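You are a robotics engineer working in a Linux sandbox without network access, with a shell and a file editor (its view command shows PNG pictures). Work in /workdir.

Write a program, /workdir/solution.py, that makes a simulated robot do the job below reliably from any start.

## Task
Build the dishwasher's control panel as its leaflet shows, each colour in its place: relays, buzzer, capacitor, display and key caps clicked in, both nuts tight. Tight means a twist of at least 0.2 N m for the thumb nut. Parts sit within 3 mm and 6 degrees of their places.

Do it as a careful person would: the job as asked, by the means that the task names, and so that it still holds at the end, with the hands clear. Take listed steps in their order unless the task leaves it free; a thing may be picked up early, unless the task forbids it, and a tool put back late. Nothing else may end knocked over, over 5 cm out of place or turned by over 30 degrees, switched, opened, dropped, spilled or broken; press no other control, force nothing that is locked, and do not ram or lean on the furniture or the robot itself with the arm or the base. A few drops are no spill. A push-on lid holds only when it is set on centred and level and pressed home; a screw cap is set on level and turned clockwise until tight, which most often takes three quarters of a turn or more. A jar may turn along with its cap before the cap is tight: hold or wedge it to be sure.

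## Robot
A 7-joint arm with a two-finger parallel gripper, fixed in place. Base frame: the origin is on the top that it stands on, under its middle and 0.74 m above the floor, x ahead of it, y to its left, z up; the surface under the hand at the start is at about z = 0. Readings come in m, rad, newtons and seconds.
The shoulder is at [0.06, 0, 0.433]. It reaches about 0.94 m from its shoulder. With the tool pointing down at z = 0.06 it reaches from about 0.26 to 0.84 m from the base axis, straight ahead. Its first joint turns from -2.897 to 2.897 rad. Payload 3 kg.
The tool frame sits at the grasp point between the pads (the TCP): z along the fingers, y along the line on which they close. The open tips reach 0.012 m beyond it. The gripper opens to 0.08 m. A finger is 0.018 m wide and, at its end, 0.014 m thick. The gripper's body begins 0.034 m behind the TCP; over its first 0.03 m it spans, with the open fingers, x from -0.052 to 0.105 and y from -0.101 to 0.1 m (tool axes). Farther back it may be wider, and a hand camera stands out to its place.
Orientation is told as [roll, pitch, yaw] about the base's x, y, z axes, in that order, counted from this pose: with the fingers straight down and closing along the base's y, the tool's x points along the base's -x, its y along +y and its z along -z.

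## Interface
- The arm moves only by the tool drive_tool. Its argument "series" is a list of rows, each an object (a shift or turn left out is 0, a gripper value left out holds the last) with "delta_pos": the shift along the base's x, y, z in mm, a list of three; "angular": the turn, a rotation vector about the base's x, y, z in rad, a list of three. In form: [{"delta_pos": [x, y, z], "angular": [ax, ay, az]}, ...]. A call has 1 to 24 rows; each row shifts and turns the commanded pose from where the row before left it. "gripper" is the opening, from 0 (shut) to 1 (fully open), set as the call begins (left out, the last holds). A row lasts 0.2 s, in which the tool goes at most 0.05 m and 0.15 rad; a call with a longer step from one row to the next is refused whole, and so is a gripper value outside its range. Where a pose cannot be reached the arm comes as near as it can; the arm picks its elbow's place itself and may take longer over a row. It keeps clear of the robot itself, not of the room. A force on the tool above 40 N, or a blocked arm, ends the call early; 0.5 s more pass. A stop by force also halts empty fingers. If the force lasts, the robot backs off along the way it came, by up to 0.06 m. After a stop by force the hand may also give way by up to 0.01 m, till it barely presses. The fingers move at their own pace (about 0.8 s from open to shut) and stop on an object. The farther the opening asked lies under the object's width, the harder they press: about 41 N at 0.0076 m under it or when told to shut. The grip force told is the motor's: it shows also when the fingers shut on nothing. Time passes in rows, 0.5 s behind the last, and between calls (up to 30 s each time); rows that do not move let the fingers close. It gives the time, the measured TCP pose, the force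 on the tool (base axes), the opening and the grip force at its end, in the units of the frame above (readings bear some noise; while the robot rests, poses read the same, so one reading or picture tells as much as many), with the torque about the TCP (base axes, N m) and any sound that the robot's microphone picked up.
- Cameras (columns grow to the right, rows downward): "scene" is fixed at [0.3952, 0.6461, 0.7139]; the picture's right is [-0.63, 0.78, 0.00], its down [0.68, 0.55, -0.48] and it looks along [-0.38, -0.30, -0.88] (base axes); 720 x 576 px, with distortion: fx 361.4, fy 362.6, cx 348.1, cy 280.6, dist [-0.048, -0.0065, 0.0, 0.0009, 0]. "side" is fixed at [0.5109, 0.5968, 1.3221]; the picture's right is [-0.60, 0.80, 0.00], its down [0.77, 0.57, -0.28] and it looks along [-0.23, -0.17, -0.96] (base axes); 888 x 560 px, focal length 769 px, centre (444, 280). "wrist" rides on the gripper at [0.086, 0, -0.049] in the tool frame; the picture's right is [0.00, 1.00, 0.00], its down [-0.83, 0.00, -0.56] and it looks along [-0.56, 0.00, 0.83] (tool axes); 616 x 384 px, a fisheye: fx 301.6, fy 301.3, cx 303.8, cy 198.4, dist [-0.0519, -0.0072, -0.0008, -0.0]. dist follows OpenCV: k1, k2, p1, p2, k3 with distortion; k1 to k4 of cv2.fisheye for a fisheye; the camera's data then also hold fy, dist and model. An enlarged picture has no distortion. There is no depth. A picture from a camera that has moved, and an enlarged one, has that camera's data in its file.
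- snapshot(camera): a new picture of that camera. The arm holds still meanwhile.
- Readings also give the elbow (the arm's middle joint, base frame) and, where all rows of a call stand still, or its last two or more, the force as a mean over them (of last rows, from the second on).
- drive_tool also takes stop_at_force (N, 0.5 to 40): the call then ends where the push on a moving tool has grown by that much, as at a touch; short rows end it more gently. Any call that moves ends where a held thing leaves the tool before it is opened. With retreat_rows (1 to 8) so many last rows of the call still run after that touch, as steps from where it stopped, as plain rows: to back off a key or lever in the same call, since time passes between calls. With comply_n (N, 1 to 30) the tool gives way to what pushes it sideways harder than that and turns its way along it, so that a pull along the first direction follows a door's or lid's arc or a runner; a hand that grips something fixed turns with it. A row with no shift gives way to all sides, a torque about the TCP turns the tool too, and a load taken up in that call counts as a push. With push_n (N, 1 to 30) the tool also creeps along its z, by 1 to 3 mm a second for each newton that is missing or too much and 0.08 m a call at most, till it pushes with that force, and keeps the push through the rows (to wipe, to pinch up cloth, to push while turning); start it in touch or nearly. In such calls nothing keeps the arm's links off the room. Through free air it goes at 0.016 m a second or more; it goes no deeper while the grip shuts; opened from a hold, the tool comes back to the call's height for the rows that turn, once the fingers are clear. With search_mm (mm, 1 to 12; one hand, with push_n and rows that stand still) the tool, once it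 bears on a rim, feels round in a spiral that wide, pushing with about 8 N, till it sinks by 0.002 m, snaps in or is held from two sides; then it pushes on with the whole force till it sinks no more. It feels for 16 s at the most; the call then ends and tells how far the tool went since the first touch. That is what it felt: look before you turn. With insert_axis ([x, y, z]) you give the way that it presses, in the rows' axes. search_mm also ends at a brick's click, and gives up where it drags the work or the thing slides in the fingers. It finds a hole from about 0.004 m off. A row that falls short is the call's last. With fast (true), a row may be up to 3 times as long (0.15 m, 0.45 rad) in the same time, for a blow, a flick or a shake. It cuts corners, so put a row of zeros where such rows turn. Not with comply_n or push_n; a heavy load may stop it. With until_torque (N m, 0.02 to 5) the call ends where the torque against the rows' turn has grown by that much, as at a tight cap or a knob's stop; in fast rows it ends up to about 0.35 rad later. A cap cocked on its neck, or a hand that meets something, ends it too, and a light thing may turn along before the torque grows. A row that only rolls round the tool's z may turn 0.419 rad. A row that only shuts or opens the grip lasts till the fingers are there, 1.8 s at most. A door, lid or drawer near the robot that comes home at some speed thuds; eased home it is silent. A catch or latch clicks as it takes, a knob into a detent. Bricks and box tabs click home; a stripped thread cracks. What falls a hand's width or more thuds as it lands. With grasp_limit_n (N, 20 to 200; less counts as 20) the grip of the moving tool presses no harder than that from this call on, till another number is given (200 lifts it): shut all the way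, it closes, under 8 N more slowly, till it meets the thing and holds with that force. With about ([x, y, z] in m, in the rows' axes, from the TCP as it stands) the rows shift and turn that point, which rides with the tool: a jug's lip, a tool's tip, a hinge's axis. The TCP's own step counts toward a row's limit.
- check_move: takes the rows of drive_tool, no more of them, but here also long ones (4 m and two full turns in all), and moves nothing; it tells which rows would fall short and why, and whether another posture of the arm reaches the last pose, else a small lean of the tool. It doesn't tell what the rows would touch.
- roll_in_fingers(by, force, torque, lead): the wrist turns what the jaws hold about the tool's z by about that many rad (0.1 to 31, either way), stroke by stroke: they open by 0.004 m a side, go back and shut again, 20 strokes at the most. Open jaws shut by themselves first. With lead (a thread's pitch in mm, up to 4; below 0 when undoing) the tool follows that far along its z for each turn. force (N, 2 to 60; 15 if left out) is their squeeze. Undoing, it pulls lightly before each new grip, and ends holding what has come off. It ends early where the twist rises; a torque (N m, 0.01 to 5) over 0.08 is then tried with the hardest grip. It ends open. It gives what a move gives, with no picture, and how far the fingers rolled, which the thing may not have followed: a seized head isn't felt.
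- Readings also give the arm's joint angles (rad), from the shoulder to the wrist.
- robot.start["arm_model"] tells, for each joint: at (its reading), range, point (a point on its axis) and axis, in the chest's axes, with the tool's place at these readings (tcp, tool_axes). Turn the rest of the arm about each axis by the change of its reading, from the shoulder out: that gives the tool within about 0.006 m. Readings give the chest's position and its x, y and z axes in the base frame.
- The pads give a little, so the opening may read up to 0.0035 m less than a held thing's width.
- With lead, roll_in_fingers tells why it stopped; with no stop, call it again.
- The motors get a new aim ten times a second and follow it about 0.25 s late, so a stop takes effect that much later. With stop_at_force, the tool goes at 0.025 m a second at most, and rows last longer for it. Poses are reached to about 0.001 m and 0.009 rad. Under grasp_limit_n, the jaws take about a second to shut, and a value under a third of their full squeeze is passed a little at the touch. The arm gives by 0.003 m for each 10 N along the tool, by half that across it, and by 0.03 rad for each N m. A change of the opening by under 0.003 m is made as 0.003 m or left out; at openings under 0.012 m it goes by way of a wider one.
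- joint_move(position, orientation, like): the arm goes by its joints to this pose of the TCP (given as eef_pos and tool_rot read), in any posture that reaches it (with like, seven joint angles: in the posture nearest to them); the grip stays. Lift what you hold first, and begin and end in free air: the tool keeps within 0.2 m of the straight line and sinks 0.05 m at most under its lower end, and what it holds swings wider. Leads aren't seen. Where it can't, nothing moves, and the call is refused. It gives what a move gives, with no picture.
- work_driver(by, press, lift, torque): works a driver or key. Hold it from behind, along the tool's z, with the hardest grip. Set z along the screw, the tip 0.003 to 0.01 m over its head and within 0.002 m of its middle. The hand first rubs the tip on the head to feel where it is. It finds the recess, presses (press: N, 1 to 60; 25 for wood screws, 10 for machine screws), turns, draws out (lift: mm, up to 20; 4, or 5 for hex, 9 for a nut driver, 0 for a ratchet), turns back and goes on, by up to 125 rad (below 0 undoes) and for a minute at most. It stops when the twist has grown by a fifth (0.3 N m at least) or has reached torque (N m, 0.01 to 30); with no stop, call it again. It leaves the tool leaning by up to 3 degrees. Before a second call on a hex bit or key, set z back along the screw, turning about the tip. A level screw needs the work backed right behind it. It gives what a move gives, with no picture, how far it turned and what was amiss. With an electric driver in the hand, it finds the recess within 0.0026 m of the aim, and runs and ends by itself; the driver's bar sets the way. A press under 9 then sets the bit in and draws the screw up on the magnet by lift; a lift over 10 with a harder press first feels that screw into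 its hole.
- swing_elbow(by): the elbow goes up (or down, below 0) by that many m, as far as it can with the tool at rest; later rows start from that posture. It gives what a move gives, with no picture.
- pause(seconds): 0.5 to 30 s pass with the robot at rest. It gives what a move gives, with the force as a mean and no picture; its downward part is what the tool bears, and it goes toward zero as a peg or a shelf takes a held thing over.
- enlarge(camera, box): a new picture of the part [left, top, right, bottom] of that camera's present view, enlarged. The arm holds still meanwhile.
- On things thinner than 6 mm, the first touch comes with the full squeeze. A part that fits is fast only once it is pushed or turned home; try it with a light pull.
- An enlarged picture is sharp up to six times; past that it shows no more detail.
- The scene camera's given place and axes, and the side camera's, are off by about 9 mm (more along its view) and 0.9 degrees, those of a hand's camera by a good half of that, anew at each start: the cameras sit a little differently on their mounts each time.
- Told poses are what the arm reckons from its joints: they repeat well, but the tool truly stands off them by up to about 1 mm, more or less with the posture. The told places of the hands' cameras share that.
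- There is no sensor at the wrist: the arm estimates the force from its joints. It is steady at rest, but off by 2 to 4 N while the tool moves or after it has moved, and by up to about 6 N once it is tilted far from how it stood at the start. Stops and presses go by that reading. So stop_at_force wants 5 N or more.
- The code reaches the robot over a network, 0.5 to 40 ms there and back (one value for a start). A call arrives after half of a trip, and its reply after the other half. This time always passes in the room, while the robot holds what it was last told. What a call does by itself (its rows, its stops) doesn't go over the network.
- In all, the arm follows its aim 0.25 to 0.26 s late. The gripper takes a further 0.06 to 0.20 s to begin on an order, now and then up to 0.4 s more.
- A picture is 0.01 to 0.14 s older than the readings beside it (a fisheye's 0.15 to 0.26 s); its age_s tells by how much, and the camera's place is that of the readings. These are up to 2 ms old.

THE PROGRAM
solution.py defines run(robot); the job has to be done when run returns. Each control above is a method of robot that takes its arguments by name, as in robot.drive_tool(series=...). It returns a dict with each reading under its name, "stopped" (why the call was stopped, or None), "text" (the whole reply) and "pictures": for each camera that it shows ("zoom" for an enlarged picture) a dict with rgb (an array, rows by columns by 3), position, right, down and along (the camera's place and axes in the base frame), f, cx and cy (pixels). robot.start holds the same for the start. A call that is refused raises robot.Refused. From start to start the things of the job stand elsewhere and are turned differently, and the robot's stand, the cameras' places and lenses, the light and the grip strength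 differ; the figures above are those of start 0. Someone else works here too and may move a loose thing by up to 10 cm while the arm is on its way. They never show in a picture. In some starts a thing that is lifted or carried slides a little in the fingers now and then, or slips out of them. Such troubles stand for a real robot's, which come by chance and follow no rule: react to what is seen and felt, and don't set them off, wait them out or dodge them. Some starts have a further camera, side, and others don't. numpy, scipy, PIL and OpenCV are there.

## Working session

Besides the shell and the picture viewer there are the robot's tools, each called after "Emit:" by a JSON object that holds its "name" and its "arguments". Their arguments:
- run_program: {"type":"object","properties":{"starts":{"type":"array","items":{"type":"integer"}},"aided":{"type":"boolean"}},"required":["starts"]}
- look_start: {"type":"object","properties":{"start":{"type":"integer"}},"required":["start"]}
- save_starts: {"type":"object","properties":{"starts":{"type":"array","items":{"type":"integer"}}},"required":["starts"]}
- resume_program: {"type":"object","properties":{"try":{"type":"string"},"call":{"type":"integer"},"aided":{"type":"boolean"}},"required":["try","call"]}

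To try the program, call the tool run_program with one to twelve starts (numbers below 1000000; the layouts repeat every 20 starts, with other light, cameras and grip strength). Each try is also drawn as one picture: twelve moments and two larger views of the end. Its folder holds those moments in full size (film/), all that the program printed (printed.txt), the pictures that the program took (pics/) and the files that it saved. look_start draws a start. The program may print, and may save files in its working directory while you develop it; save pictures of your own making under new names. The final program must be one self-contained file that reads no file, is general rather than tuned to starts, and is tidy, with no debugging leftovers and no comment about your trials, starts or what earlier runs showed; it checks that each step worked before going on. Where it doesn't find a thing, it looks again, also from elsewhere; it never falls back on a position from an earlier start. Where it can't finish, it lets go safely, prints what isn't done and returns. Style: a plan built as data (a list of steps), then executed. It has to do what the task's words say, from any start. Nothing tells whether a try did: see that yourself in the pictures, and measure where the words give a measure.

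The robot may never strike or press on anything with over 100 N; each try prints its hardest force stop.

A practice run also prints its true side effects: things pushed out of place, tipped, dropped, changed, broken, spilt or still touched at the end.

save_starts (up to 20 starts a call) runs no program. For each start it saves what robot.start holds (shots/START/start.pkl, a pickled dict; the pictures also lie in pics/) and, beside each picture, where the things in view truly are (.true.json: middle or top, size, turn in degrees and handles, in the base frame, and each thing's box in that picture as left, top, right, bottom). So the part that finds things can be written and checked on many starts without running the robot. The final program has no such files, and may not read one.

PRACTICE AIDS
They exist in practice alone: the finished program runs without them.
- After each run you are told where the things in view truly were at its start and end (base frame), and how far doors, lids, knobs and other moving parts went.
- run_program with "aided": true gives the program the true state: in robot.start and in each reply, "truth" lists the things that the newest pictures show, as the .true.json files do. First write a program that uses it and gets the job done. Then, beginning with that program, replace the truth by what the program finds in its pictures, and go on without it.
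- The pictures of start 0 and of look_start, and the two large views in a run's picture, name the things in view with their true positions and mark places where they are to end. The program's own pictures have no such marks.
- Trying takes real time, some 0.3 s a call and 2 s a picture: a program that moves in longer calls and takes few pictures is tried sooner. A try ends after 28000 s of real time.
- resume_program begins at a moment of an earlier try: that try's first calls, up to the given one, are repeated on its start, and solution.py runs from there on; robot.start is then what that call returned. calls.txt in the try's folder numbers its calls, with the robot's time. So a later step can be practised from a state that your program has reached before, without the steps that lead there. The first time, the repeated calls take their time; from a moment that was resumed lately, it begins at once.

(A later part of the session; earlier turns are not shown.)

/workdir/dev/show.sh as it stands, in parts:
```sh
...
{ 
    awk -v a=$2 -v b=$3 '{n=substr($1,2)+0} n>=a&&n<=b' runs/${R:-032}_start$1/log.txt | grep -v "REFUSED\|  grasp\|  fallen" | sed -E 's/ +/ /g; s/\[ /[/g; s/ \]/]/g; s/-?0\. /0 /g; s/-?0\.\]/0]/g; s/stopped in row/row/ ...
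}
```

Emit:
{"name": "run_program", "arguments": {"starts": [121,123,102,107,140,145,146,149,150,152,155,159], "aided": true}}

```text
start 121: the program ran to its end; ended at 2651 s after 1763 calls; force stops 2, the hardest at 42 N; side effects: none; picture: runs/039_start121/film.png
truly, at the start (base frame, m): circuit board middle [0.362, 0.1, 0.012], turned -124.0 degrees; panel fascia middle [-0.1, -0.325, 0.021], turned -150.0 degrees; black relay middle [0.296, -0.231, 0.011], turned -56.0 degrees; blue relay middle [0.52, -0.204, 0.011], turned 98.0 degrees; orange relay middle [0.384, -0.161, 0.011], turned -108.0 degrees; display module middle [0.241, -0.334, 0.012], turned -35.0 degrees; round buzzer middle [0.487, 0.069, 0.008], turned 44.0 degrees; brown capacitor middle [0.516, -0.015, 0.007], turned 138.0 degrees; red key cap middle [0.084, -0.359, 0.008], turned 152.0 degrees; white key cap middle [0.173, -0.378, 0.008], turned -124.0 degrees; yellow key cap middle [0.421, -0.092, 0.008], turned -76.0 degrees; purple key cap middle [0.099, -0.419, 0.008], turned -53.0 degrees; green key cap middle [0.122, -0.519, 0.008], turned -24.0 degrees; thumb nut middle [0.006, -0.473, 0.008], turned 15.0 degrees; thumb nut middle [-0.03, -0.52, 0.008], turned -20.0 degrees; panel leaflet middle [0.37, -0.416, 0.133], turned -135.0 degrees
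truly, at the end (base frame, m): circuit board middle [0.171, -0.172, 0.03], turned -135.0 degrees; panel fascia middle [0.171, -0.172, 0.045], turned -135.0 degrees; black relay middle [0.252, -0.12, 0.031], turned -135.0 degrees; orange relay middle [0.21, -0.163, 0.031], turned 45.0 degrees; display module middle [0.206, -0.105, 0.033], turned -135.0 degrees; red key cap middle [0.17, -0.14, 0.047], turned -133.0 degrees; white key cap middle [0.149, -0.161, 0.047], turned -136.0 degrees; yellow key cap middle [0.128, -0.183, 0.047], turned -135.0 degrees; purple key cap middle [0.107, -0.204, 0.047], turned 45.0 degrees; green key cap middle [0.086, -0.225, 0.047], turned -135.0 degrees; thumb nut middle [0.252, -0.086, 0.058], turned -119.0 degrees; thumb nut middle [0.101, -0.268, 0.058], turned -90.0 degrees; panel leaflet middle [0.369, -0.426, 0.133], turned -136.0 degrees
Setback: the buzzer slipped out of the fingers.
Setback: the right nut slipped out of the fingers.
Setback: the red key cap does not click in this way round.
Setback: the white key cap slipped out of the fingers.
Setback: the white key cap does not click in this way round.
Setback: the yellow key cap does not click in this way round.
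Setback: the hand met something on its way to the yellow key cap.
Setback: the yellow key cap slipped out of the fingers.
Setback: the green key cap slipped out of the fingers.
Setback: the green key cap does not click in this way round.
The control panel is built.

start 123: the program ran to its end; ended at 3308 s after 2292 calls; force stops 2, the hardest at 52 N; side effects: none; picture: runs/039_start123/film.png
truly, at the start (base frame, m): circuit board middle [0.276, 0.069, 0.012], turned 156.0 degrees; panel fascia middle [-0.125, -0.333, 0.021], turned -158.0 degrees; black relay middle [0.538, -0.115, 0.011], turned -130.0 degrees; blue relay middle [0.474, 0.068, 0.011], turned -71.0 degrees; orange relay middle [0.531, -0.045, 0.011], turned -5.0 degrees; display module middle [0.301, -0.243, 0.012], turned -91.0 degrees; round buzzer middle [0.554, 0.016, 0.008], turned -166.0 degrees; brown capacitor middle [0.417, -0.021, 0.007], turned -125.0 degrees; red key cap middle [0.321, -0.172, 0.008], turned 44.0 degrees; white key cap middle [0.16, -0.38, 0.008], turned 76.0 degrees; yellow key cap middle [0.091, -0.454, 0.008], turned 144.0 degrees; purple key cap middle [0.091, -0.365, 0.008], turned 179.0 degrees; green key cap middle [0.053, -0.544, 0.008], turned -15.0 degrees; thumb nut middle [0.247, -0.281, 0.008], turned -71.0 degrees; thumb nut middle [-0.047, -0.476, 0.008], turned -99.0 degrees; panel leaflet middle [0.404, -0.404, 0.133], turned -135.0 degrees
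truly, at the end (base frame, m): circuit board middle [0.171, -0.172, 0.03], turned -135.0 degrees; panel fascia middle [0.171, -0.172, 0.045], turned -135.0 degrees; black relay middle [0.253, -0.12, 0.031], turned 45.0 degrees; orange relay middle [0.21, -0.163, 0.031], turned 45.0 degrees; display module middle [0.206, -0.105, 0.033], turned -135.0 degrees; red key cap middle [0.171, -0.14, 0.047], turned 44.0 degrees; white key cap middle [0.149, -0.161, 0.047], turned 45.0 degrees; yellow key cap middle [0.128, -0.183, 0.047], turned 45.0 degrees; purple key cap middle [0.107, -0.204, 0.047], turned -135.0 degrees; green key cap middle [0.086, -0.225, 0.047], turned 45.0 degrees; thumb nut middle [0.101, -0.268, 0.057], turned 142.0 degrees; thumb nut middle [0.252, -0.086, 0.058], turned 123.0 degrees; panel leaflet middle [0.407, -0.404, 0.133], turned -135.0 degrees
Setback: the red key cap slipped out of the fingers.
Setback: the white key cap does not click in this way round.
Setback: the white key cap slipped out of the fingers.
Setback: the hand met something on its way to the white key cap.
Setback: the hand met something on its way to the white key cap.
Setback: the white key cap slipped out of the fingers.
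Setback: the white key cap does not click in this way round.
Setback: the yellow key cap slipped out of the fingers.
Setback: the purple key cap does not go into its place.
Setback: the purple key cap does not go into its place.
Setback: the purple key cap does not go into its place.
Setback: the purple key cap does not go into its place.
Setback: the purple key cap does not click in this way round.
Setback: the purple key cap slipped out of the fingers.
Setback: the purple key cap does not go into its place.
Setback: the purple key cap does not go into its place.
Setback: the purple key cap does not go into its place.
Setback: the purple key cap does not go into its place.
Setback: the purple key cap does not go into its place.
Setback: the purple key cap does not click in this way round.
Setback: the green key cap does not click in this way round.
The control panel is built.

start 102: the program ran to its end; ended at 3300 s after 2362 calls; force stops 0; side effects: none; picture: runs/039_start102/film.png
truly, at the start (base frame, m): circuit board middle [0.282, 0.623, 0.012], turned -101.0 degrees; panel fascia middle [0.218, -0.089, 0.021], turned -84.0 degrees; black relay middle [0.081, 0.359, 0.011], turned -66.0 degrees; blue relay middle [0.206, 0.454, 0.011], turned -39.0 degrees; orange relay middle [0.401, 0.697, 0.011], turned -67.0 degrees; display module middle [0.434, 0.226, 0.012], turned -68.0 degrees; round buzzer middle [0.461, 0.647, 0.008], turned -163.0 degrees; brown capacitor middle [0.458, 0.51, 0.007], turned 53.0 degrees; red key cap middle [0.347, 0.004, 0.008], turned -167.0 degrees; white key cap middle [0.346, -0.084, 0.008], turned -129.0 degrees; yellow key cap middle [0.369, 0.447, 0.008], turned 97.0 degrees; purple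 key cap middle [0.369, 0.199, 0.008], turned -137.0 degrees; green key cap middle [0.366, 0.148, 0.008], turned -98.0 degrees; thumb nut middle [0.423, -0.027, 0.008], turned -109.0 degrees; thumb nut middle [0.42, 0.04, 0.008], turned 168.0 degrees; panel leaflet middle [0.572, 0.25, 0.133], turned -90.0 degrees
truly, at the end (base frame, m): circuit board middle [0.243, 0.25, 0.03], turned -90.0 degrees; panel fascia middle [0.244, 0.251, 0.044], turned -90.0 degrees; black relay middle [0.264, 0.344, 0.031], turned -90.0 degrees; blue relay middle [0.264, 0.314, 0.031], turned 90.0 degrees; orange relay middle [0.264, 0.284, 0.031], turned 90.0 degrees; display module middle [0.22, 0.322, 0.033], turned -90.0 degrees; round buzzer middle [0.264, 0.204, 0.029], turned 154.0 degrees; brown capacitor middle [0.265, 0.167, 0.031], turned 6.0 degrees; red key cap middle [0.22, 0.272, 0.047], turned -90.0 degrees; white key cap middle [0.22, 0.242, 0.047], turned 90.0 degrees; yellow key cap middle [0.22, 0.212, 0.047], turned -89.0 degrees; purple key cap middle [0.221, 0.182, 0.047], turned -90.0 degrees; green key cap middle [0.221, 0.152, 0.047], turned 90.0 degrees; thumb nut middle [0.261, 0.132, 0.057], turned 151.0 degrees; thumb nut middle [0.239, 0.368, 0.057], turned 72.0 degrees; panel leaflet middle [0.573, 0.248, 0.133], turned -90.0 degrees
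Setback: the red key cap does not click in this way round.
Setback: the white key cap does not click in this way round.
Setback: the yellow key cap does not go into its place.
Setback: the yellow key cap does not click in this way round.
Setback: the purple key cap does not go into its place.
Setback: the purple key cap does not click in this way round.
Setback: the purple key cap slipped out of the fingers.
Setback: the purple key cap does not click in this way round.
Setback: the purple key cap slipped out of the fingers.
Setback: the purple key cap does not go into its place.
Setback: the purple key cap does not click in this way round.
Setback: the purple key cap slipped out of the fingers.
Setback: the purple key cap does not go into its place.
Setback: the purple key cap does not click in this way round.
Setback: the purple key cap slipped out of the fingers.
Setback: the green key cap does not go into its place.
Setback: the green key cap does not click in this way round.
The control panel is built.

start 107: the program ran to its end; ended at 2585 s after 1801 calls; force stops 0; side effects: none; picture: runs/039_start107/film.png
truly, at the start (base frame, m): circuit board middle [0.221, 0.162, 0.012], turned 108.0 degrees; panel fascia middle [0.133, -0.518, 0.021], turned -103.0 degrees; black relay middle [0.398, -0.122, 0.011], turned 25.0 degrees; blue relay middle [0.363, -0.238, 0.011], turned 146.0 degrees; orange relay middle [0.526, 0.1, 0.011], turned -92.0 degrees; display module middle [0.394, 0.096, 0.012], turned -65.0 degrees; round buzzer middle [0.355, -0.18, 0.008], turned -150.0 degrees; red key cap middle [0.376, -0.393, 0.008], turned 17.0 degrees; white key cap middle [0.451, -0.605, 0.008], turned 172.0 degrees; yellow key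 cap middle [0.255, -0.388, 0.008], turned 123.0 degrees; purple key cap middle [0.306, -0.611, 0.008], turned 103.0 degrees; green key cap middle [0.348, -0.345, 0.008], turned -117.0 degrees; thumb nut middle [0.336, -0.468, 0.008], turned -2.0 degrees; thumb nut middle [0.49, -0.521, 0.008], turned 117.0 degrees; panel leaflet middle [0.548, -0.199, 0.133], turned -90.0 degrees
truly, at the end (base frame, m): circuit board middle [0.243, -0.2, 0.03], turned -90.0 degrees; panel fascia middle [0.243, -0.2, 0.045], turned -90.0 degrees; black relay middle [0.264, -0.106, 0.031], turned 90.0 degrees; blue relay middle [0.264, -0.136, 0.031], turned 90.0 degrees; display module middle [0.22, -0.128, 0.033], turned -90.0 degrees; round buzzer middle [0.264, -0.246, 0.029], turned 167.0 degrees; red key cap middle [0.22, -0.178, 0.047], turned -89.0 degrees; white key cap middle [0.22, -0.208, 0.047], turned -91.0 degrees; yellow key cap middle [0.22, -0.238, 0.047], turned 90.0 degrees; purple key cap middle [0.22, -0.268, 0.047], turned -89.0 degrees; green key cap middle [0.22, -0.298, 0.047], turned 92.0 degrees; thumb nut middle [0.239, -0.082, 0.058], turned -93.0 degrees; thumb nut middle [0.261, -0.318, 0.057], turned 129.0 degrees; panel leaflet middle [0.553, -0.199, 0.133], turned -91.0 degrees
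Setback: the right nut slipped out of the fingers.
Setback: the right nut slipped out of the fingers.
Setback: the right nut is not between the fingers.
Setback: the hand met something on its way to the right nut.
Setback: the right nut slipped out of the fingers.
Setback: the red key cap does not click in this way round.
Setback: the yellow key cap does not click in this way round.
Setback: the purple key cap does not click in this way round.
Setback: the purple key cap slipped out of the fingers.
Setback: the purple key cap does not click in this way round.
Setback: the green key cap does not click in this way round.
The control panel is built.

start 140: the program ran to its end; ended at 1844 s after 1247 calls; force stops 0; side effects: none; picture: runs/039_start140/film.png
truly, at the start (base frame, m): circuit board middle [0.071, 0.61, 0.012], turned -130.0 degrees; panel fascia middle [0.211, 0.058, 0.021], turned -90.0 degrees; black relay middle [0.324, 0.573, 0.011], turned 19.0 degrees; blue relay middle [0.275, 0.591, 0.011], turned 25.0 degrees; orange relay middle [0.231, 0.698, 0.011], turned -1.0 degrees; display module middle [0.338, 0.185, 0.012], turned -53.0 degrees; round buzzer middle [0.341, 0.497, 0.008], turned -146.0 degrees; brown capacitor middle [0.388, 0.663, 0.007], turned -128.0 degrees; red key cap middle [0.38, 0.121, 0.008], turned 151.0 degrees; white key cap middle [0.392, 0.037, 0.008], turned -149.0 degrees; yellow key cap middle [0.41, 0.505, 0.008], turned -8.0 degrees; purple key cap middle [0.465, 0.072, 0.008], turned -154.0 degrees; green key cap middle [0.429, 0.248, 0.008], turned 176.0 degrees; thumb nut middle [0.363, 0.345, 0.008], turned 86.0 degrees; thumb nut middle [0.532, 0.105, 0.008], turned 177.0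 degrees; panel leaflet middle [0.572, 0.4, 0.133], turned -90.0 degrees
truly, at the end (base frame, m): circuit board middle [0.243, 0.4, 0.03], turned -90.0 degrees; panel fascia middle [0.243, 0.4, 0.044], turned -90.0 degrees; black relay middle [0.264, 0.494, 0.031], turned 90.0 degrees; blue relay middle [0.264, 0.464, 0.031], turned 90.0 degrees; orange relay middle [0.264, 0.434, 0.031], turned -90.0 degrees; display module middle [0.22, 0.472, 0.033], turned -90.0 degrees; round buzzer middle [0.264, 0.354, 0.029], turned -101.0 degrees; brown capacitor middle [0.264, 0.317, 0.031], turned -135.0 degrees; red key cap middle [0.22, 0.422, 0.047], turned -90.0 degrees; white key cap middle [0.22, 0.392, 0.047], turned -90.0 degrees; yellow key cap middle [0.22, 0.362, 0.047], turned -90.0 degrees; purple key cap middle [0.22, 0.332, 0.047], turned 90.0 degrees; green key cap middle [0.22, 0.302, 0.047], turned 90.0 degrees; thumb nut middle [0.261, 0.282, 0.057], turned -19.0 degrees; thumb nut middle [0.239, 0.518, 0.057], turned 100.0 degrees; panel leaflet middle [0.572, 0.4, 0.133], turned -90.0 degrees
Setback: the white key cap does not click in this way round.
Setback: the purple key cap does not click in this way round.
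The control panel is built.

start 145: the program ran to its end; ended at 2250 s after 1556 calls; force stops 4, the hardest at 61 N; side effects: none; picture: runs/039_start145/film.png
truly, at the start (base frame, m): circuit board middle [0.079, 0.507, 0.012], turned 70.0 degrees; panel fascia middle [0.215, -0.1, 0.021], turned -102.0 degrees; black relay middle [0.377, 0.475, 0.011], turned -44.0 degrees; blue relay middle [0.4, 0.391, 0.011], turned -27.0 degrees; orange relay middle [0.286, 0.557, 0.011], turned 95.0 degrees; display module middle [0.327, 0.321, 0.012], turned 105.0 degrees; round buzzer middle [0.304, 0.504, 0.008], turned 14.0 degrees; brown capacitor middle [0.163, 0.2, 0.007], turned -140.0 degrees; red key cap middle [0.373, 0.085, 0.008], turned 155.0 degrees; white key cap middle [0.418, -0.068, 0.008], turned -98.0 degrees; yellow key cap middle [0.387, 0.29, 0.008], turned 36.0 degrees; purple key cap middle [0.453, -0.018, 0.008], turned 14.0 degrees; green key cap middle [0.359, 0.195, 0.008], turned -119.0 degrees; thumb nut middle [0.418, -0.121, 0.008], turned 176.0 degrees; thumb nut middle [0.348, 0.001, 0.008], turned -92.0 degrees; panel leaflet middle [0.572, 0.25, 0.133], turned -90.0 degrees
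truly, at the end (base frame, m): circuit board middle [0.244, 0.249, 0.03], turned -90.0 degrees; panel fascia middle [0.244, 0.249, 0.044], turned -90.0 degrees; black relay middle [0.264, 0.343, 0.031], turned -90.0 degrees; blue relay middle [0.264, 0.313, 0.031], turned 90.0 degrees; orange relay middle [0.264, 0.283, 0.031], turned 90.0 degrees; display module middle [0.22, 0.321, 0.033], turned -90.0 degrees; round buzzer middle [0.265, 0.203, 0.029], turned -31.0 degrees; brown capacitor middle [0.265, 0.166, 0.031], turned 72.0 degrees; red key cap middle [0.22, 0.271, 0.047], turned 92.0 degrees; white key cap middle [0.221, 0.241, 0.047], turned 90.0 degrees; yellow key cap middle [0.221, 0.211, 0.047], turned 91.0 degrees; purple key cap middle [0.221, 0.181, 0.047], turned -88.0 degrees; green key cap middle [0.221, 0.151, 0.047], turned -92.0 degrees; thumb nut middle [0.261, 0.132, 0.057], turned 73.0 degrees; thumb nut middle [0.239, 0.368, 0.058], turned 173.0 degrees; panel leaflet middle [0.574, 0.247, 0.133], turned -89.0 degrees
Setback: the red key cap does not click in this way round.
Setback: the white key cap does not click in this way round.
Setback: the purple key cap does not go into its place.
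Setback: the green key cap does not go into its place.
Setback: the green key cap does not click in this way round.
The control panel is built.

start 146: the program ran to its end; ended at 2224 s after 1533 calls; force stops 0; side effects: none; picture: runs/039_start146/film.png
truly, at the start (base frame, m): circuit board middle [0.046, 0.674, 0.012], turned 23.0 degrees; panel fascia middle [0.247, -0.007, 0.021], turned -74.0 degrees; black relay middle [0.495, 0.604, 0.011], turned 3.0 degrees; blue relay middle [0.36, 0.617, 0.011], turned -7.0 degrees; orange relay middle [0.213, 0.559, 0.011], turned 166.0 degrees; display module middle [0.068, 0.435, 0.012], turned 134.0 degrees; round buzzer middle [0.471, 0.695, 0.008], turned -62.0 degrees; brown capacitor middle [0.419, 0.557, 0.007], turned 174.0 degrees; red key cap middle [0.327, 0.369, 0.008], turned 29.0 degrees; white key cap middle [0.449, -0.023, 0.008], turned 45.0 degrees; yellow key cap middle [0.349, 0.228, 0.008], turned 32.0 degrees; purple key cap middle [0.435, 0.117, 0.008], turned 96.0 degrees; green key cap middle [0.374, 0.362, 0.008], turned 6.0 degrees; thumb nut middle [0.411, 0.184, 0.008], turned -168.0 degrees; thumb nut middle [0.363, 0.445, 0.008], turned -124.0 degrees
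truly, at the end (base frame, m): circuit board middle [0.242, 0.351, 0.03], turned -90.0 degrees; panel fascia middle [0.242, 0.351, 0.045], turned -90.0 degrees; blue relay middle [0.263, 0.415, 0.031], turned 90.0 degrees; orange relay middle [0.263, 0.385, 0.031], turned 90.0 degrees; display module middle [0.219, 0.423, 0.033], turned -90.0 degrees; round buzzer middle [0.263, 0.305, 0.029], turned 138.0 degrees; red key cap middle [0.219, 0.373, 0.047], turned 90.0 degrees; white key cap middle [0.219, 0.343, 0.047], turned -91.0 degrees; yellow key cap middle [0.219, 0.313, 0.047], turned -88.0 degrees; purple key cap middle [0.219, 0.283, 0.047], turned -93.0 degrees; green key cap middle [0.219, 0.253, 0.047], turned 89.0 degrees; thumb nut middle [0.261, 0.232, 0.057], turned 94.0 degrees; thumb nut middle [0.239, 0.468, 0.058], turned 148.0 degrees; panel leaflet middle [0.576, 0.356, 0.133], turned -89.0 degrees
Setback: the blue relay slipped out of the fingers.
Setback: the red key cap slipped out of the fingers.
Setback: the hand met something on its way to the white key cap.
Setback: the purple key cap does not click in this way round.
Setback: the green key cap slipped out of the fingers.
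Setback: the green key cap does not click in this way round.
Setback: the green key cap slipped out of the fingers.
Setback: the green key cap does not click in this way round.
The control panel is built.

start 149: the program ran to its end; ended at 2314 s after 1621 calls; force stops 1, the hardest at 40 N; side effects: none; picture: runs/039_start149/film.png
truly, at the start (base frame, m): circuit board middle [0.093, 0.623, 0.012], turned -57.0 degrees; panel fascia middle [0.193, -0.058, 0.021], turned -87.0 degrees; black relay middle [0.31, 0.504, 0.011], turned -37.0 degrees; blue relay middle [0.239, 0.608, 0.011], turned -14.0 degrees; orange relay middle [0.144, 0.343, 0.011], turned -166.0 degrees; display module middle [0.363, 0.185, 0.012], turned -133.0 degrees; round buzzer middle [0.434, 0.649, 0.008], turned -91.0 degrees; brown capacitor middle [0.403, 0.57, 0.007], turned 99.0 degrees; red key cap middle [0.436, 0.154, 0.008], turned 149.0 degrees; white key cap middle [0.371, -0.1, 0.008], turned 35.0 degrees; yellow key cap middle [0.372, 0.41, 0.008], turned -131.0 degrees; purple key cap middle [0.574, -0.068, 0.008], turned 68.0 degrees; green key cap middle [0.434, 0.246, 0.008], turned -125.0 degrees; thumb nut middle [0.385, 0.309, 0.008], turned -20.0 degrees; thumb nut middle [0.292, 0.016, 0.008], turned 37.0 degrees; panel leaflet middle [0.572, 0.3, 0.133], turned -90.0 degrees
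truly, at the end (base frame, m): circuit board middle [0.242, 0.3, 0.03], turned -90.0 degrees; panel fascia middle [0.242, 0.299, 0.045], turned -90.0 degrees; black relay middle [0.263, 0.394, 0.031], turned 90.0 degrees; display module middle [0.219, 0.372, 0.033], turned -90.0 degrees; red key cap middle [0.219, 0.322, 0.047], turned -90.0 degrees; white key cap middle [0.219, 0.292, 0.047], turned -90.0 degrees; yellow key cap middle [0.219, 0.262, 0.047], turned -89.0 degrees; purple key cap middle [0.219, 0.232, 0.047], turned 93.0 degrees; green key cap middle [0.219, 0.202, 0.047], turned 90.0 degrees; thumb nut middle [0.261, 0.182, 0.057], turned -117.0 degrees; thumb nut middle [0.239, 0.418, 0.058], turned -45.0 degrees; panel leaflet middle [0.572, 0.3, 0.133], turned -90.0 degrees
Setback: the red key cap does not click in this way round.
Setback: the white key cap does not click in this way round.
Setback: the yellow key cap does not click in this way round.
Setback: the purple key cap does not go into its place.
Setback: the purple key cap does not click in this way round.
Setback: the purple key cap does not go into its place.
The control panel is built.

start 150: the program ran to its end; ended at 2059 s after 1444 calls; force stops 1, the hardest at 40 N; side effects: none; picture: runs/039_start150/film.png
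truly, at the start (base frame, m): circuit board middle [0.226, 0.006, 0.012], turned -90.0 degrees; panel fascia middle [0.121, -0.64, 0.021], turned -69.0 degrees; black relay middle [0.363, -0.05, 0.011], turned -46.0 degrees; blue relay middle [0.456, 0.037, 0.011], turned 116.0 degrees; orange relay middle [0.068, -0.155, 0.011], turned 103.0 degrees; display module middle [0.413, -0.113, 0.012], turned -74.0 degrees; round buzzer middle [0.137, -0.216, 0.008], turned 99.0 degrees; brown capacitor middle [0.388, -0.434, 0.007], turned 63.0 degrees; red key cap middle [0.38, -0.635, 0.008], turned 51.0 degrees; white key cap middle [0.329, -0.476, 0.008], turned 56.0 degrees; yellow key cap middle [0.337, -0.161, 0.008], turned 168.0 degrees; purple key cap middle [0.366, -0.316, 0.008], turned 179.0 degrees; green key cap middle [0.416, -0.274, 0.008], turned 147.0 degrees; thumb nut middle [0.361, -0.217, 0.008], turned -64.0 degrees; thumb nut middle [0.251, -0.708, 0.008], turned 101.0 degrees; panel leaflet middle [0.572, -0.3, 0.133], turned -90.0 degrees
truly, at the end (base frame, m): circuit board middle [0.244, -0.3, 0.03], turned -90.0 degrees; panel fascia middle [0.244, -0.3, 0.045], turned -90.0 degrees; black relay middle [0.265, -0.206, 0.031], turned 90.0 degrees; blue relay middle [0.265, -0.236, 0.031], turned -90.0 degrees; orange relay middle [0.265, -0.266, 0.031], turned 90.0 degrees; display module middle [0.221, -0.228, 0.033], turned -90.0 degrees; round buzzer middle [0.265, -0.346, 0.029], turned 148.0 degrees; red key cap middle [0.221, -0.278, 0.047], turned 90.0 degrees; white key cap middle [0.221, -0.308, 0.047], turned 90.0 degrees; yellow key cap middle [0.221, -0.338, 0.047], turned 90.0 degrees; purple key cap middle [0.221,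 -0.368, 0.047], turned 91.0 degrees; green key cap middle [0.221, -0.398, 0.047], turned -88.0 degrees; thumb nut middle [0.261, -0.418, 0.057], turned -161.0 degrees; thumb nut middle [0.239, -0.182, 0.058], turned 14.0 degrees; panel leaflet middle [0.574, -0.301, 0.133], turned -91.0 degrees
Setback: the red key cap does not click in this way round.
Setback: the purple key cap slipped out of the fingers.
Setback: the purple key cap does not click in this way round.
Setback: the green key cap slipped out of the fingers.
Setback: the green key cap slipped out of the fingers.
Setback: the green key cap was not found.
The control panel is built.

start 152: the program ran to its end; ended at 1733 s after 1194 calls; force stops 1, the hardest at 46 N; side effects: none; picture: runs/039_start152/film.png
truly, at the start (base frame, m): circuit board middle [0.29, 0.165, 0.012], turned 93.0 degrees; panel fascia middle [0.157, -0.505, 0.021], turned -108.0 degrees; black relay middle [0.207, -0.001, 0.011], turned -81.0 degrees; blue relay middle [0.343, -0.048, 0.011], turned -6.0 degrees; orange relay middle [0.385, -0.334, 0.011], turned 115.0 degrees; display module middle [0.524, 0.121, 0.012], turned -22.0 degrees; round buzzer middle [0.462, 0.108, 0.008], turned -6.0 degrees; brown capacitor middle [0.339, -0.102, 0.007], turned -102.0 degrees; red key cap middle [0.357, -0.406, 0.008], turned 28.0 degrees; white key cap middle [0.282, -0.629, 0.008], turned 61.0 degrees; yellow key cap middle [0.305, -0.462, 0.008], turned 2.0 degrees; purple key cap middle [0.346, -0.268, 0.008], turned 18.0 degrees; green key cap middle [0.412, -0.225, 0.008], turned -62.0 degrees; thumb nut middle [0.33, -0.176, 0.008], turned 67.0 degrees; thumb nut middle [0.352, -0.465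, 0.008], turned -43.0 degrees; panel leaflet middle [0.572, -0.2, 0.133], turned -90.0 degrees
truly, at the end (base frame, m): circuit board middle [0.243, -0.2, 0.03], turned -90.0 degrees; panel fascia middle [0.242, -0.2, 0.045], turned -90.0 degrees; orange relay middle [0.264, -0.166, 0.031], turned 90.0 degrees; display module middle [0.22, -0.128, 0.033], turned -90.0 degrees; red key cap middle [0.22, -0.178, 0.047], turned 90.0 degrees; white key cap middle [0.22, -0.208, 0.047], turned 90.0 degrees; yellow key cap middle [0.22, -0.238, 0.047], turned 90.0 degrees; purple key cap middle [0.219, -0.268, 0.047], turned -90.0 degrees; green key cap middle [0.219, -0.298, 0.047], turned -89.0 degrees; thumb nut middle [0.261, -0.318, 0.057], turned -34.0 degrees; thumb nut middle [0.239, -0.082, 0.058], turned -90.0 degrees; panel leaflet middle [0.574, -0.198, 0.133], turned -91.0 degrees
Setback: the hand met something on its way to the white key cap.
Setback: the purple key cap does not click in this way round.
The control panel is built.

start 155: the program ran to its end; ended at 2145 s after 1491 calls; force stops 1, the hardest at 49 N; side effects: none; picture: runs/039_start155/film.png
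truly, at the start (base frame, m): circuit board middle [0.155, 0.378, 0.012], turned -175.0 degrees; panel fascia middle [0.157, -0.219, 0.021], turned -91.0 degrees; black relay middle [0.414, 0.241, 0.011], turned -34.0 degrees; blue relay middle [0.426, 0.303, 0.011], turned -168.0 degrees; orange relay middle [0.578, 0.39, 0.011], turned 98.0 degrees; display module middle [0.181, 0.503, 0.012], turned -54.0 degrees; round buzzer middle [0.389, 0.499, 0.008], turned 38.0 degrees; brown capacitor middle [0.365, 0.202, 0.007], turned 168.0 degrees; red key cap middle [0.261, -0.217, 0.008], turned -59.0 degrees; white key cap middle [0.43, -0.04, 0.008], turned -93.0 degrees; yellow key cap middle [0.338, -0.093, 0.008], turned 65.0 degrees; purple key cap middle [0.37, 0.032, 0.008], turned -7.0 degrees; green key cap middle [0.384, 0.133, 0.008], turned -18.0 degrees; thumb nut middle [0.352, -0.234, 0.008], turned 157.0 degrees; thumb nut middle [0.248, -0.302, 0.008], turned -6.0 degrees
truly, at the end (base frame, m): circuit board middle [0.243, 0.101, 0.03], turned -90.0 degrees; panel fascia middle [0.244, 0.101, 0.044], turned -90.0 degrees; blue relay middle [0.264, 0.165, 0.031], turned 90.0 degrees; display module middle [0.22, 0.173, 0.033], turned -90.0 degrees; red key cap middle [0.22, 0.123, 0.047], turned 90.0 degrees; white key cap middle [0.22, 0.093, 0.047], turned -89.0 degrees; yellow key cap middle [0.22, 0.063, 0.047], turned -91.0 degrees; purple key cap middle [0.22, 0.033, 0.047], turned -92.0 degrees; green key cap middle [0.22, 0.003, 0.047], turned -93.0 degrees; thumb nut middle [0.261, -0.018, 0.057], turned 39.0 degrees; thumb nut middle [0.239, 0.218, 0.057], turned -102.0 degrees; panel leaflet middle [0.57, 0.085, 0.133], turned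 -90.0 degrees
Setback: the red key cap does not click in this way round.
Setback: the purple key cap does not click in this way round.
Setback: the green key cap does not click in this way round.
Setback: the arm finds no way.
The control panel is built.

start 159: the program ran to its end; ended at 3208 s after 2330 calls; force stops 2, the hardest at 54 N; side effects: none; picture: runs/039_start159/film.png
truly, at the start (base frame, m): circuit board middle [0.146, 0.817, 0.012], turned -179.0 degrees; panel fascia middle [0.37, -0.05, 0.021], turned -175.0 degrees; black relay middle [0.059, 0.551, 0.011], turned -61.0 degrees; blue relay middle [0.28, 0.589, 0.011], turned 58.0 degrees; orange relay middle [0.116, 0.577, 0.011], turned 120.0 degrees; display module middle [0.304, 0.451, 0.012], turned 90.0 degrees; round buzzer middle [0.245, 0.382, 0.008], turned 121.0 degrees; brown capacitor middle [0.25, 0.479, 0.007], turned 110.0 degrees; red key cap middle [0.236, 0.072, 0.008], turned -48.0 degrees; white key cap middle [0.241, 0.284, 0.008], turned -41.0 degrees; yellow key cap middle [0.302, 0.376, 0.008], turned 114.0 degrees; purple key cap middle [0.329, 0.129, 0.008], turned -137.0 degrees; green key cap middle [0.328, 0.322, 0.008], turned 4.0 degrees; thumb nut middle [0.329, 0.202, 0.008], turned -153.0 degrees; thumb nut middle [0.258, 0.2, 0.008], turned 66.0 degrees; panel leaflet middle [0.472, 0.35, 0.133], turned -90.0 degrees
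truly, at the end (base frame, m): circuit board middle [0.143, 0.35, 0.03], turned -90.0 degrees; panel fascia middle [0.144, 0.351, 0.045], turned -90.0 degrees; blue relay middle [0.164, 0.414, 0.031], turned -90.0 degrees; display module middle [0.12, 0.422, 0.033], turned -90.0 degrees; round buzzer middle [0.164, 0.304, 0.029], turned -14.0 degrees; red key cap middle [0.12, 0.372, 0.047], turned 90.0 degrees; white key cap middle [0.12, 0.342, 0.047], turned -90.0 degrees; yellow key cap middle [0.12, 0.312, 0.047], turned 91.0 degrees; purple key cap middle [0.12, 0.282, 0.047], turned -90.0 degrees; green key cap middle [0.12, 0.252, 0.047], turned 89.0 degrees; thumb nut middle [0.139, 0.468, 0.058], turned 121.0 degrees; thumb nut middle [0.161, 0.232, 0.057], turned -28.0 degrees; panel leaflet middle [0.472, 0.35, 0.133], turned -90.0 degrees
Setback: the capacitor slipped out of the fingers.
Setback: the capacitor slipped out of the fingers.
Setback: the red key cap does not click in this way round.
Setback: the white key cap does not click in this way round.
Setback: the white key cap slipped out of the fingers.
Setback: the white key cap does not click in this way round.
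Setback: the white key cap slipped out of the fingers.
Setback: the white key cap slipped out of the fingers.
Setback: the white key cap does not click in this way round.
Setback: the yellow key cap slipped out of the fingers.
Setback: the yellow key cap does not click in this way round.
Setback: the yellow key cap slipped out of the fingers.
Setback: the green key cap slipped out of the fingers.
Setback: the green key cap slipped out of the fingers.
Setback: the green key cap slipped out of the fingers.
Setback: the green key cap does not click in this way round.
Setback: the green key cap slipped out of the fingers.
Setback: the green key cap does not click in this way round.
The control panel is built.
```

```bash
cd /workdir; cp -r src dev/src_039; export OMP_NUM_THREADS=1 OPENBLAS_NUM_THREADS=1; for s in 123 102; do grep -v "REFUSED\|  grasp" runs/039_start$s/log.txt | awk '/purple/{f=1} f' | grep "lower purple\| feel \| down \|TROUBLE.*purple\|in hand purple" | grep -v "set down" | awk '/lower purple/{g=1} g' | sed -E 's/ +/ /g; s/\[ /[/g; s/ \]/]/g; s/-?0\. /0 /g; s/-?0\.\]/0]/g; s/stopped in row/row/; s/purple key cap//; s/TROUBLE Setback: the//' | cut -c1-95 | head -46; echo; done; cat dev/t36.py
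```

```text
c1365 lower  0.008 row 13: t [0 0.1 15.9]mm [-0.1 -0.1 0]deg [0.4 -0.1 1.7]
c1366 feel [0.6 -0.7 1.4]
c1369 lower  0.008 row 5: th [-0.3 0 15.9]mm [0.1 -0.2 0.1]deg [0.2 0.6 1.2]
c1370 feel [0.8 0.3 0.4]
c1373 lower  0.008 row 4: th [0.5 -0.1 16.2]mm [0 -0.1 0]deg [0.6 0.1 0.3]
c1373   does not go into its place. 1871s
c1391 #83 in hand  0.8389 [-1.2 0.9 0]mm [0 0 0]deg
c1420 #85 in hand  0.9252 [0 0.1 -0.1]mm [0 0 0]deg
c1422 lower  0.008 row 13: t [0.3 0.3 15.9]mm [0 0.1 0]deg [0.5 -0.6 2.9]
c1423 feel [1.2 -0.8 0.6]
c1426 lower  0.008 row 5: th [0 1.1 16.]mm [0 0 0]deg [-0.1 0.9 1.4]
c1427 feel [0.5 0.3 1.]
c1430 lower  0.008 row 5: th [0.2 1.3 16.2]mm [0 0 0]deg [1. 0.1 0.2]
c1430   does not go into its place. 1967s
c1448 #86 in hand  0.8532 [-1.2 0.9 0]mm [0 0 0]deg
c1486 #88 in hand  0.8304 [0 1.4 0.2]mm [0 0 0]deg
c1488 lower  0.008 row 13: t [0 0.3 16.]mm [-0.1 0.1 0.2]deg [0.9 -0.9 2.4]
c1489 feel [0.9 0.1 0.7]
c1492 lower  0.008 row 5: th [-0.4 -0.9 15.8]mm [-0.2 -0.2 0]deg [0.5 0.6 1.8]
c1493 feel [1. 0.4 1.1]
c1496 lower  0.008 row 4: th [-0.2 -1.4 15.5]mm [0 -0.4 0.1]deg [1.8 -1.4 0.6]
c1496   does not go into its place. 2069s
c1516 #89 in hand  0.7536 [-2. 1. 2.9]mm [0 0 0]deg
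c1548 #91 in hand  0.8587 [1.1 0.1 -0.6]mm [0 0 0]deg
c1550 lower  0.008 row 14: t [0.2 0 16.3]mm [0.2 0.2 0.3]deg [0.3 -0.5 0.6]
c1551 feel [1. -0.4 0.8]
c1554 lower  0.008 row 5: th [0 -0.8 15.9]mm [0.2 0.2 0.3]deg [0.7 -1.1 0]
c1555 feel [1.5 0 1.3]
c1558 lower  0.008 row 5: th [0 -0.7 16.1]mm [-0.3 0 0.3]deg [0.1 -1. 0.2]
c1558   does not go into its place. 2170s
c1575 #92 in hand  0.872 [-1.9 1.2 0.2]mm [0 0 0]deg
c1607 #94 in hand  0.8337 [0 1.4 0.2]mm [0 0 0]deg
c1609 lower  0.008 [0 0 7.6]mm [-0.2 0.1 0]deg [0.4 -1.1 1.6]
c1609 down [0 0 7.6]mm [-0.2 0.1 0]deg False
c1621   does not click in this way round. 2251s
c1638   slipped out of the fingers. 2273s
c1666 #97 in hand  0.8635 [1.9 1.3 0.1]mm [0 0 0]deg
c1700 #99 in hand  0.9354 [0 0.3 0.3]mm [0 0 0]deg
c1702 lower  0.008 row 13: t [-0.1 -0.1 16.]mm [0.2 0 0.1]deg [1.2 0.2 1.7]
c1703 feel [1.1 -0.1 1.1]
c1706 lower  0.008 row 5: th [0.3 -0.4 16.1]mm [-0.1 0.1 -0.1]deg [2. 0 1.4]
c1707 feel [1.2 -0.3 1.3]
c1710 lower  0.008 row 5: th [0.1 -0.6 16.]mm [-0.1 0.1 -0.1]deg [0.7 0.5 2.5]
c1710   does not go into its place. 2384s
c1726 #100 in hand  0.8872 [-1.1 0.5 1.]mm [0 0 0]deg
c1756 #102 in hand  0.8107 [-0.7 1.5 -0.3]mm [0 0 0]deg

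c1352 lower  0.008 row 13: t [0.2 -0.4 16.4]mm [-0.1 0.2 0.2]deg [1.4 -1.7 11.2]
c1353 feel [0.5 1.4 1.4]
c1356 lower  0.008 row 4: th [0.5 -0.2 16.4]mm [0.1 -0.2 0.6]deg [1.5 0.9 1.]
c1357 feel [1.4 0.9 0.4]
c1360 lower  0.008 row 4: th [1.2 0.1 16.5]mm [0 -0.6 0.5]deg [1. 2.3 0.1]
c1360   does not go into its place. 1867s
c1386 #71 in hand  0.8651 [-0.8 -1.1 -0.2]mm [0 0 0]deg
c1426 #73 in hand  0.9023 [-0.1 -0.3 -1.]mm [0 0 0]deg
c1428 lower  0.008 [0.2 0 9.5]mm [-0.1 0.1 0]deg [1.3 0.7 1.]
c1428 down [0.2 0 9.5]mm [-0.1 0.1 0]deg False
c1436   does not click in this way round. 1949s
c1470 #74 in hand  0.8811 [-2.1 -0.1 3.]mm [0 0 0]deg
c1471   slipped out of the fingers. 1989s
c1503 #77 in hand  0.8832 [0.7 -1.1 -0.9]mm [0 0 0]deg
c1543 #79 in hand  0.8911 [-1. -0.5 -0.8]mm [0 0 0]deg
c1545 lower  0.008 [-0.1 0.2 10.2]mm [0.2 0.2 -0.1]deg [1.8 1. 0.6]
c1545 down [-0.1 0.2 10.2]mm [0.2 0.2 -0.1]deg False
c1553   does not click in this way round. 2092s
c1581 #80 in hand  0.8334 [0 -1.8 0.1]mm [0.1 0 0]deg
c1599   slipped out of the fingers. 2143s
c1628 #84 in hand  0.8914 [-0.1 -1.2 -0.4]mm [0 0 0]deg
c1668 #87 in hand  0.8832 [-1. -0.7 -1.2]mm [0 0 0]deg
c1670 lower  0.008 row 13: t [0.2 -0.1 16.7]mm [0 -0.1 -0.1]deg [1.5 2. -0.8]
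c1671 feel [1.9 1.3 0.4]
c1674 lower  0.008 row 4: th [-0.9 0.2 17.]mm [0 -0.1 -0.1]deg [2.5 1.9 0.8]
c1675 feel [1.1 1.6 -0.1]
c1678 lower  0.008 row 5: th [-0.6 0.1 16.9]mm [0 0 0]deg [1. 2.2 1.4]
c1678   does not go into its place. 2267s
c1703 #88 in hand  0.9638 [0 -1.2 0.1]mm [0 0 0]deg
c1746 #90 in hand  0.8608 [0 -0.7 -0.4]mm [0 0 0]deg
c1748 lower  0.008 row 13: t [-0.1 0.5 17.2]mm [0 0.2 -0.1]deg [1.9 1.4 0.4]
c1749 feel [1.8 1.9 0.6]
c1752 lower  0.008 row 5: th [0 0.8 16.8]mm [0 0.2 -0.1]deg [2.3 1.6 -0.2]
c1753 feel [2. 2.3 0.3]
c1756 lower  0.008 [-0.3 1.2 6.5]mm [0 0 -0.2]deg [2.7 2.3 1.]
c1756 down [-0.3 1.2 6.5]mm [0 0 -0.2]deg False
c1764   does not click in this way round. 2379s
c1795 #91 in hand  0.9721 [0.1 -1.3 0.5]mm [0.1 0 0]deg
c1813   slipped out of the fingers. 2431s
c1854 #96 in hand  0.9565 [-0.1 -1. -1.2]mm [0 0 0]deg
c1895 #99 in hand  0.7805 [0 -1.1 -0.2]mm [0 0 0]deg
c1897 lower  0.008 row 13: t [-0.3 -0.1 16.6]mm [-0.1 0 0]deg [1.5 2.7 -0.7]
c1898 feel [0.4 -0.5 8.6]
c1901 lower  0.008 row 4: th [-0.1 0.8 16.1]mm [0.1 0.1 -0.9]deg [0.6 2.8 1.]
c1902 feel [2.3 2.2 1.4]
c1905 lower  0.008 row 5: th [-0.8 0.4 16.1]mm [0.1 0.1 -1.]deg [1.6 1.9 0.4]

exec(open('/workdir/solution.py').read())
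import sys,glob,pickle,re,ast
np.set_printoptions(precision=2,suppress=True,linewidth=200)
rows=[]
for r in sys.argv[2:]:
    try: panel,_=pickle.load(open(r+'/scene.pkl','rb'))
    except Exception: continue
    L=[l for l in open(r+'/log.txt') if '  grasp' not in l and 'REFUSED' not in l]
    for i,l in enumerate(L):
        m=re.match(r'c\d+ #(\d+) in hand (.*?) [\d.]+ \[([^\]]*)\]mm',l)
        if not m or i+1>=len(L) or 'lower' not in L[i+1] or not re.search(sys.argv[1],m.group(2)): continue
        d=pickle.load(open(f'{r}/n{int(m.group(1)):03d}.pkl','rb')); name=m.group(2)
        j=i+1; ev=''
        while j<len(L)-1 and 'down' not in L[j] and 'TROUBLE' not in L[j] and ('lower' in L[j] or 'feel' in L[j]):
            ev+=('F' if 'feel' in L[j] else 's' if 'stopped' in L[j] else '.'); last=L[j] if 'lower' in L[j] else last; j+=1
        if 'TROUBLE' in L[j]: continue
        e=np.array(re.search(r'\[([^\]]*)\]mm',L[j] if 'down' in L[j] else last).group(1).split(),float)
        tool=d['tool']; hx=tool[:3,X]*[1,1,0]; hx/=norm(hx); hy=np.cross(hx,UP)
        o=outward(tool[:3,3]); t=np.cross(UP,o)
        rows.append((e[:2],np.array([panel[:2,0],panel[:2,1],hx[:2],hy[:2],o[:2],t[:2]]).T,ev,np.array(m.group(3).split(),float)))
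for sel,nm in ((lambda ev:True,'all'),(lambda ev:'F' in ev and ev[0]=='s','searched')):
    R=[r for r in rows if sel(r[2])]
    if not R: continue
    A=np.vstack([r[1] for r in R]); b=np.concatenate([r[0] for r in R])
    for cols in ([0,1,2,3],[0,1,2,3,4,5]):
        x=np.linalg.lstsq(A[:,cols],b,rcond=None)[0]; print(nm,len(R),'panel x,y hand x,y out,tan',x,'res',np.std(b-A[:,cols]@x).round(2),'raw',np.sqrt(np.mean(b**2)).round(2))
print('vision shift',np.mean([r[3] for r in rows],0),np.std([r[3] for r in rows],0))
```

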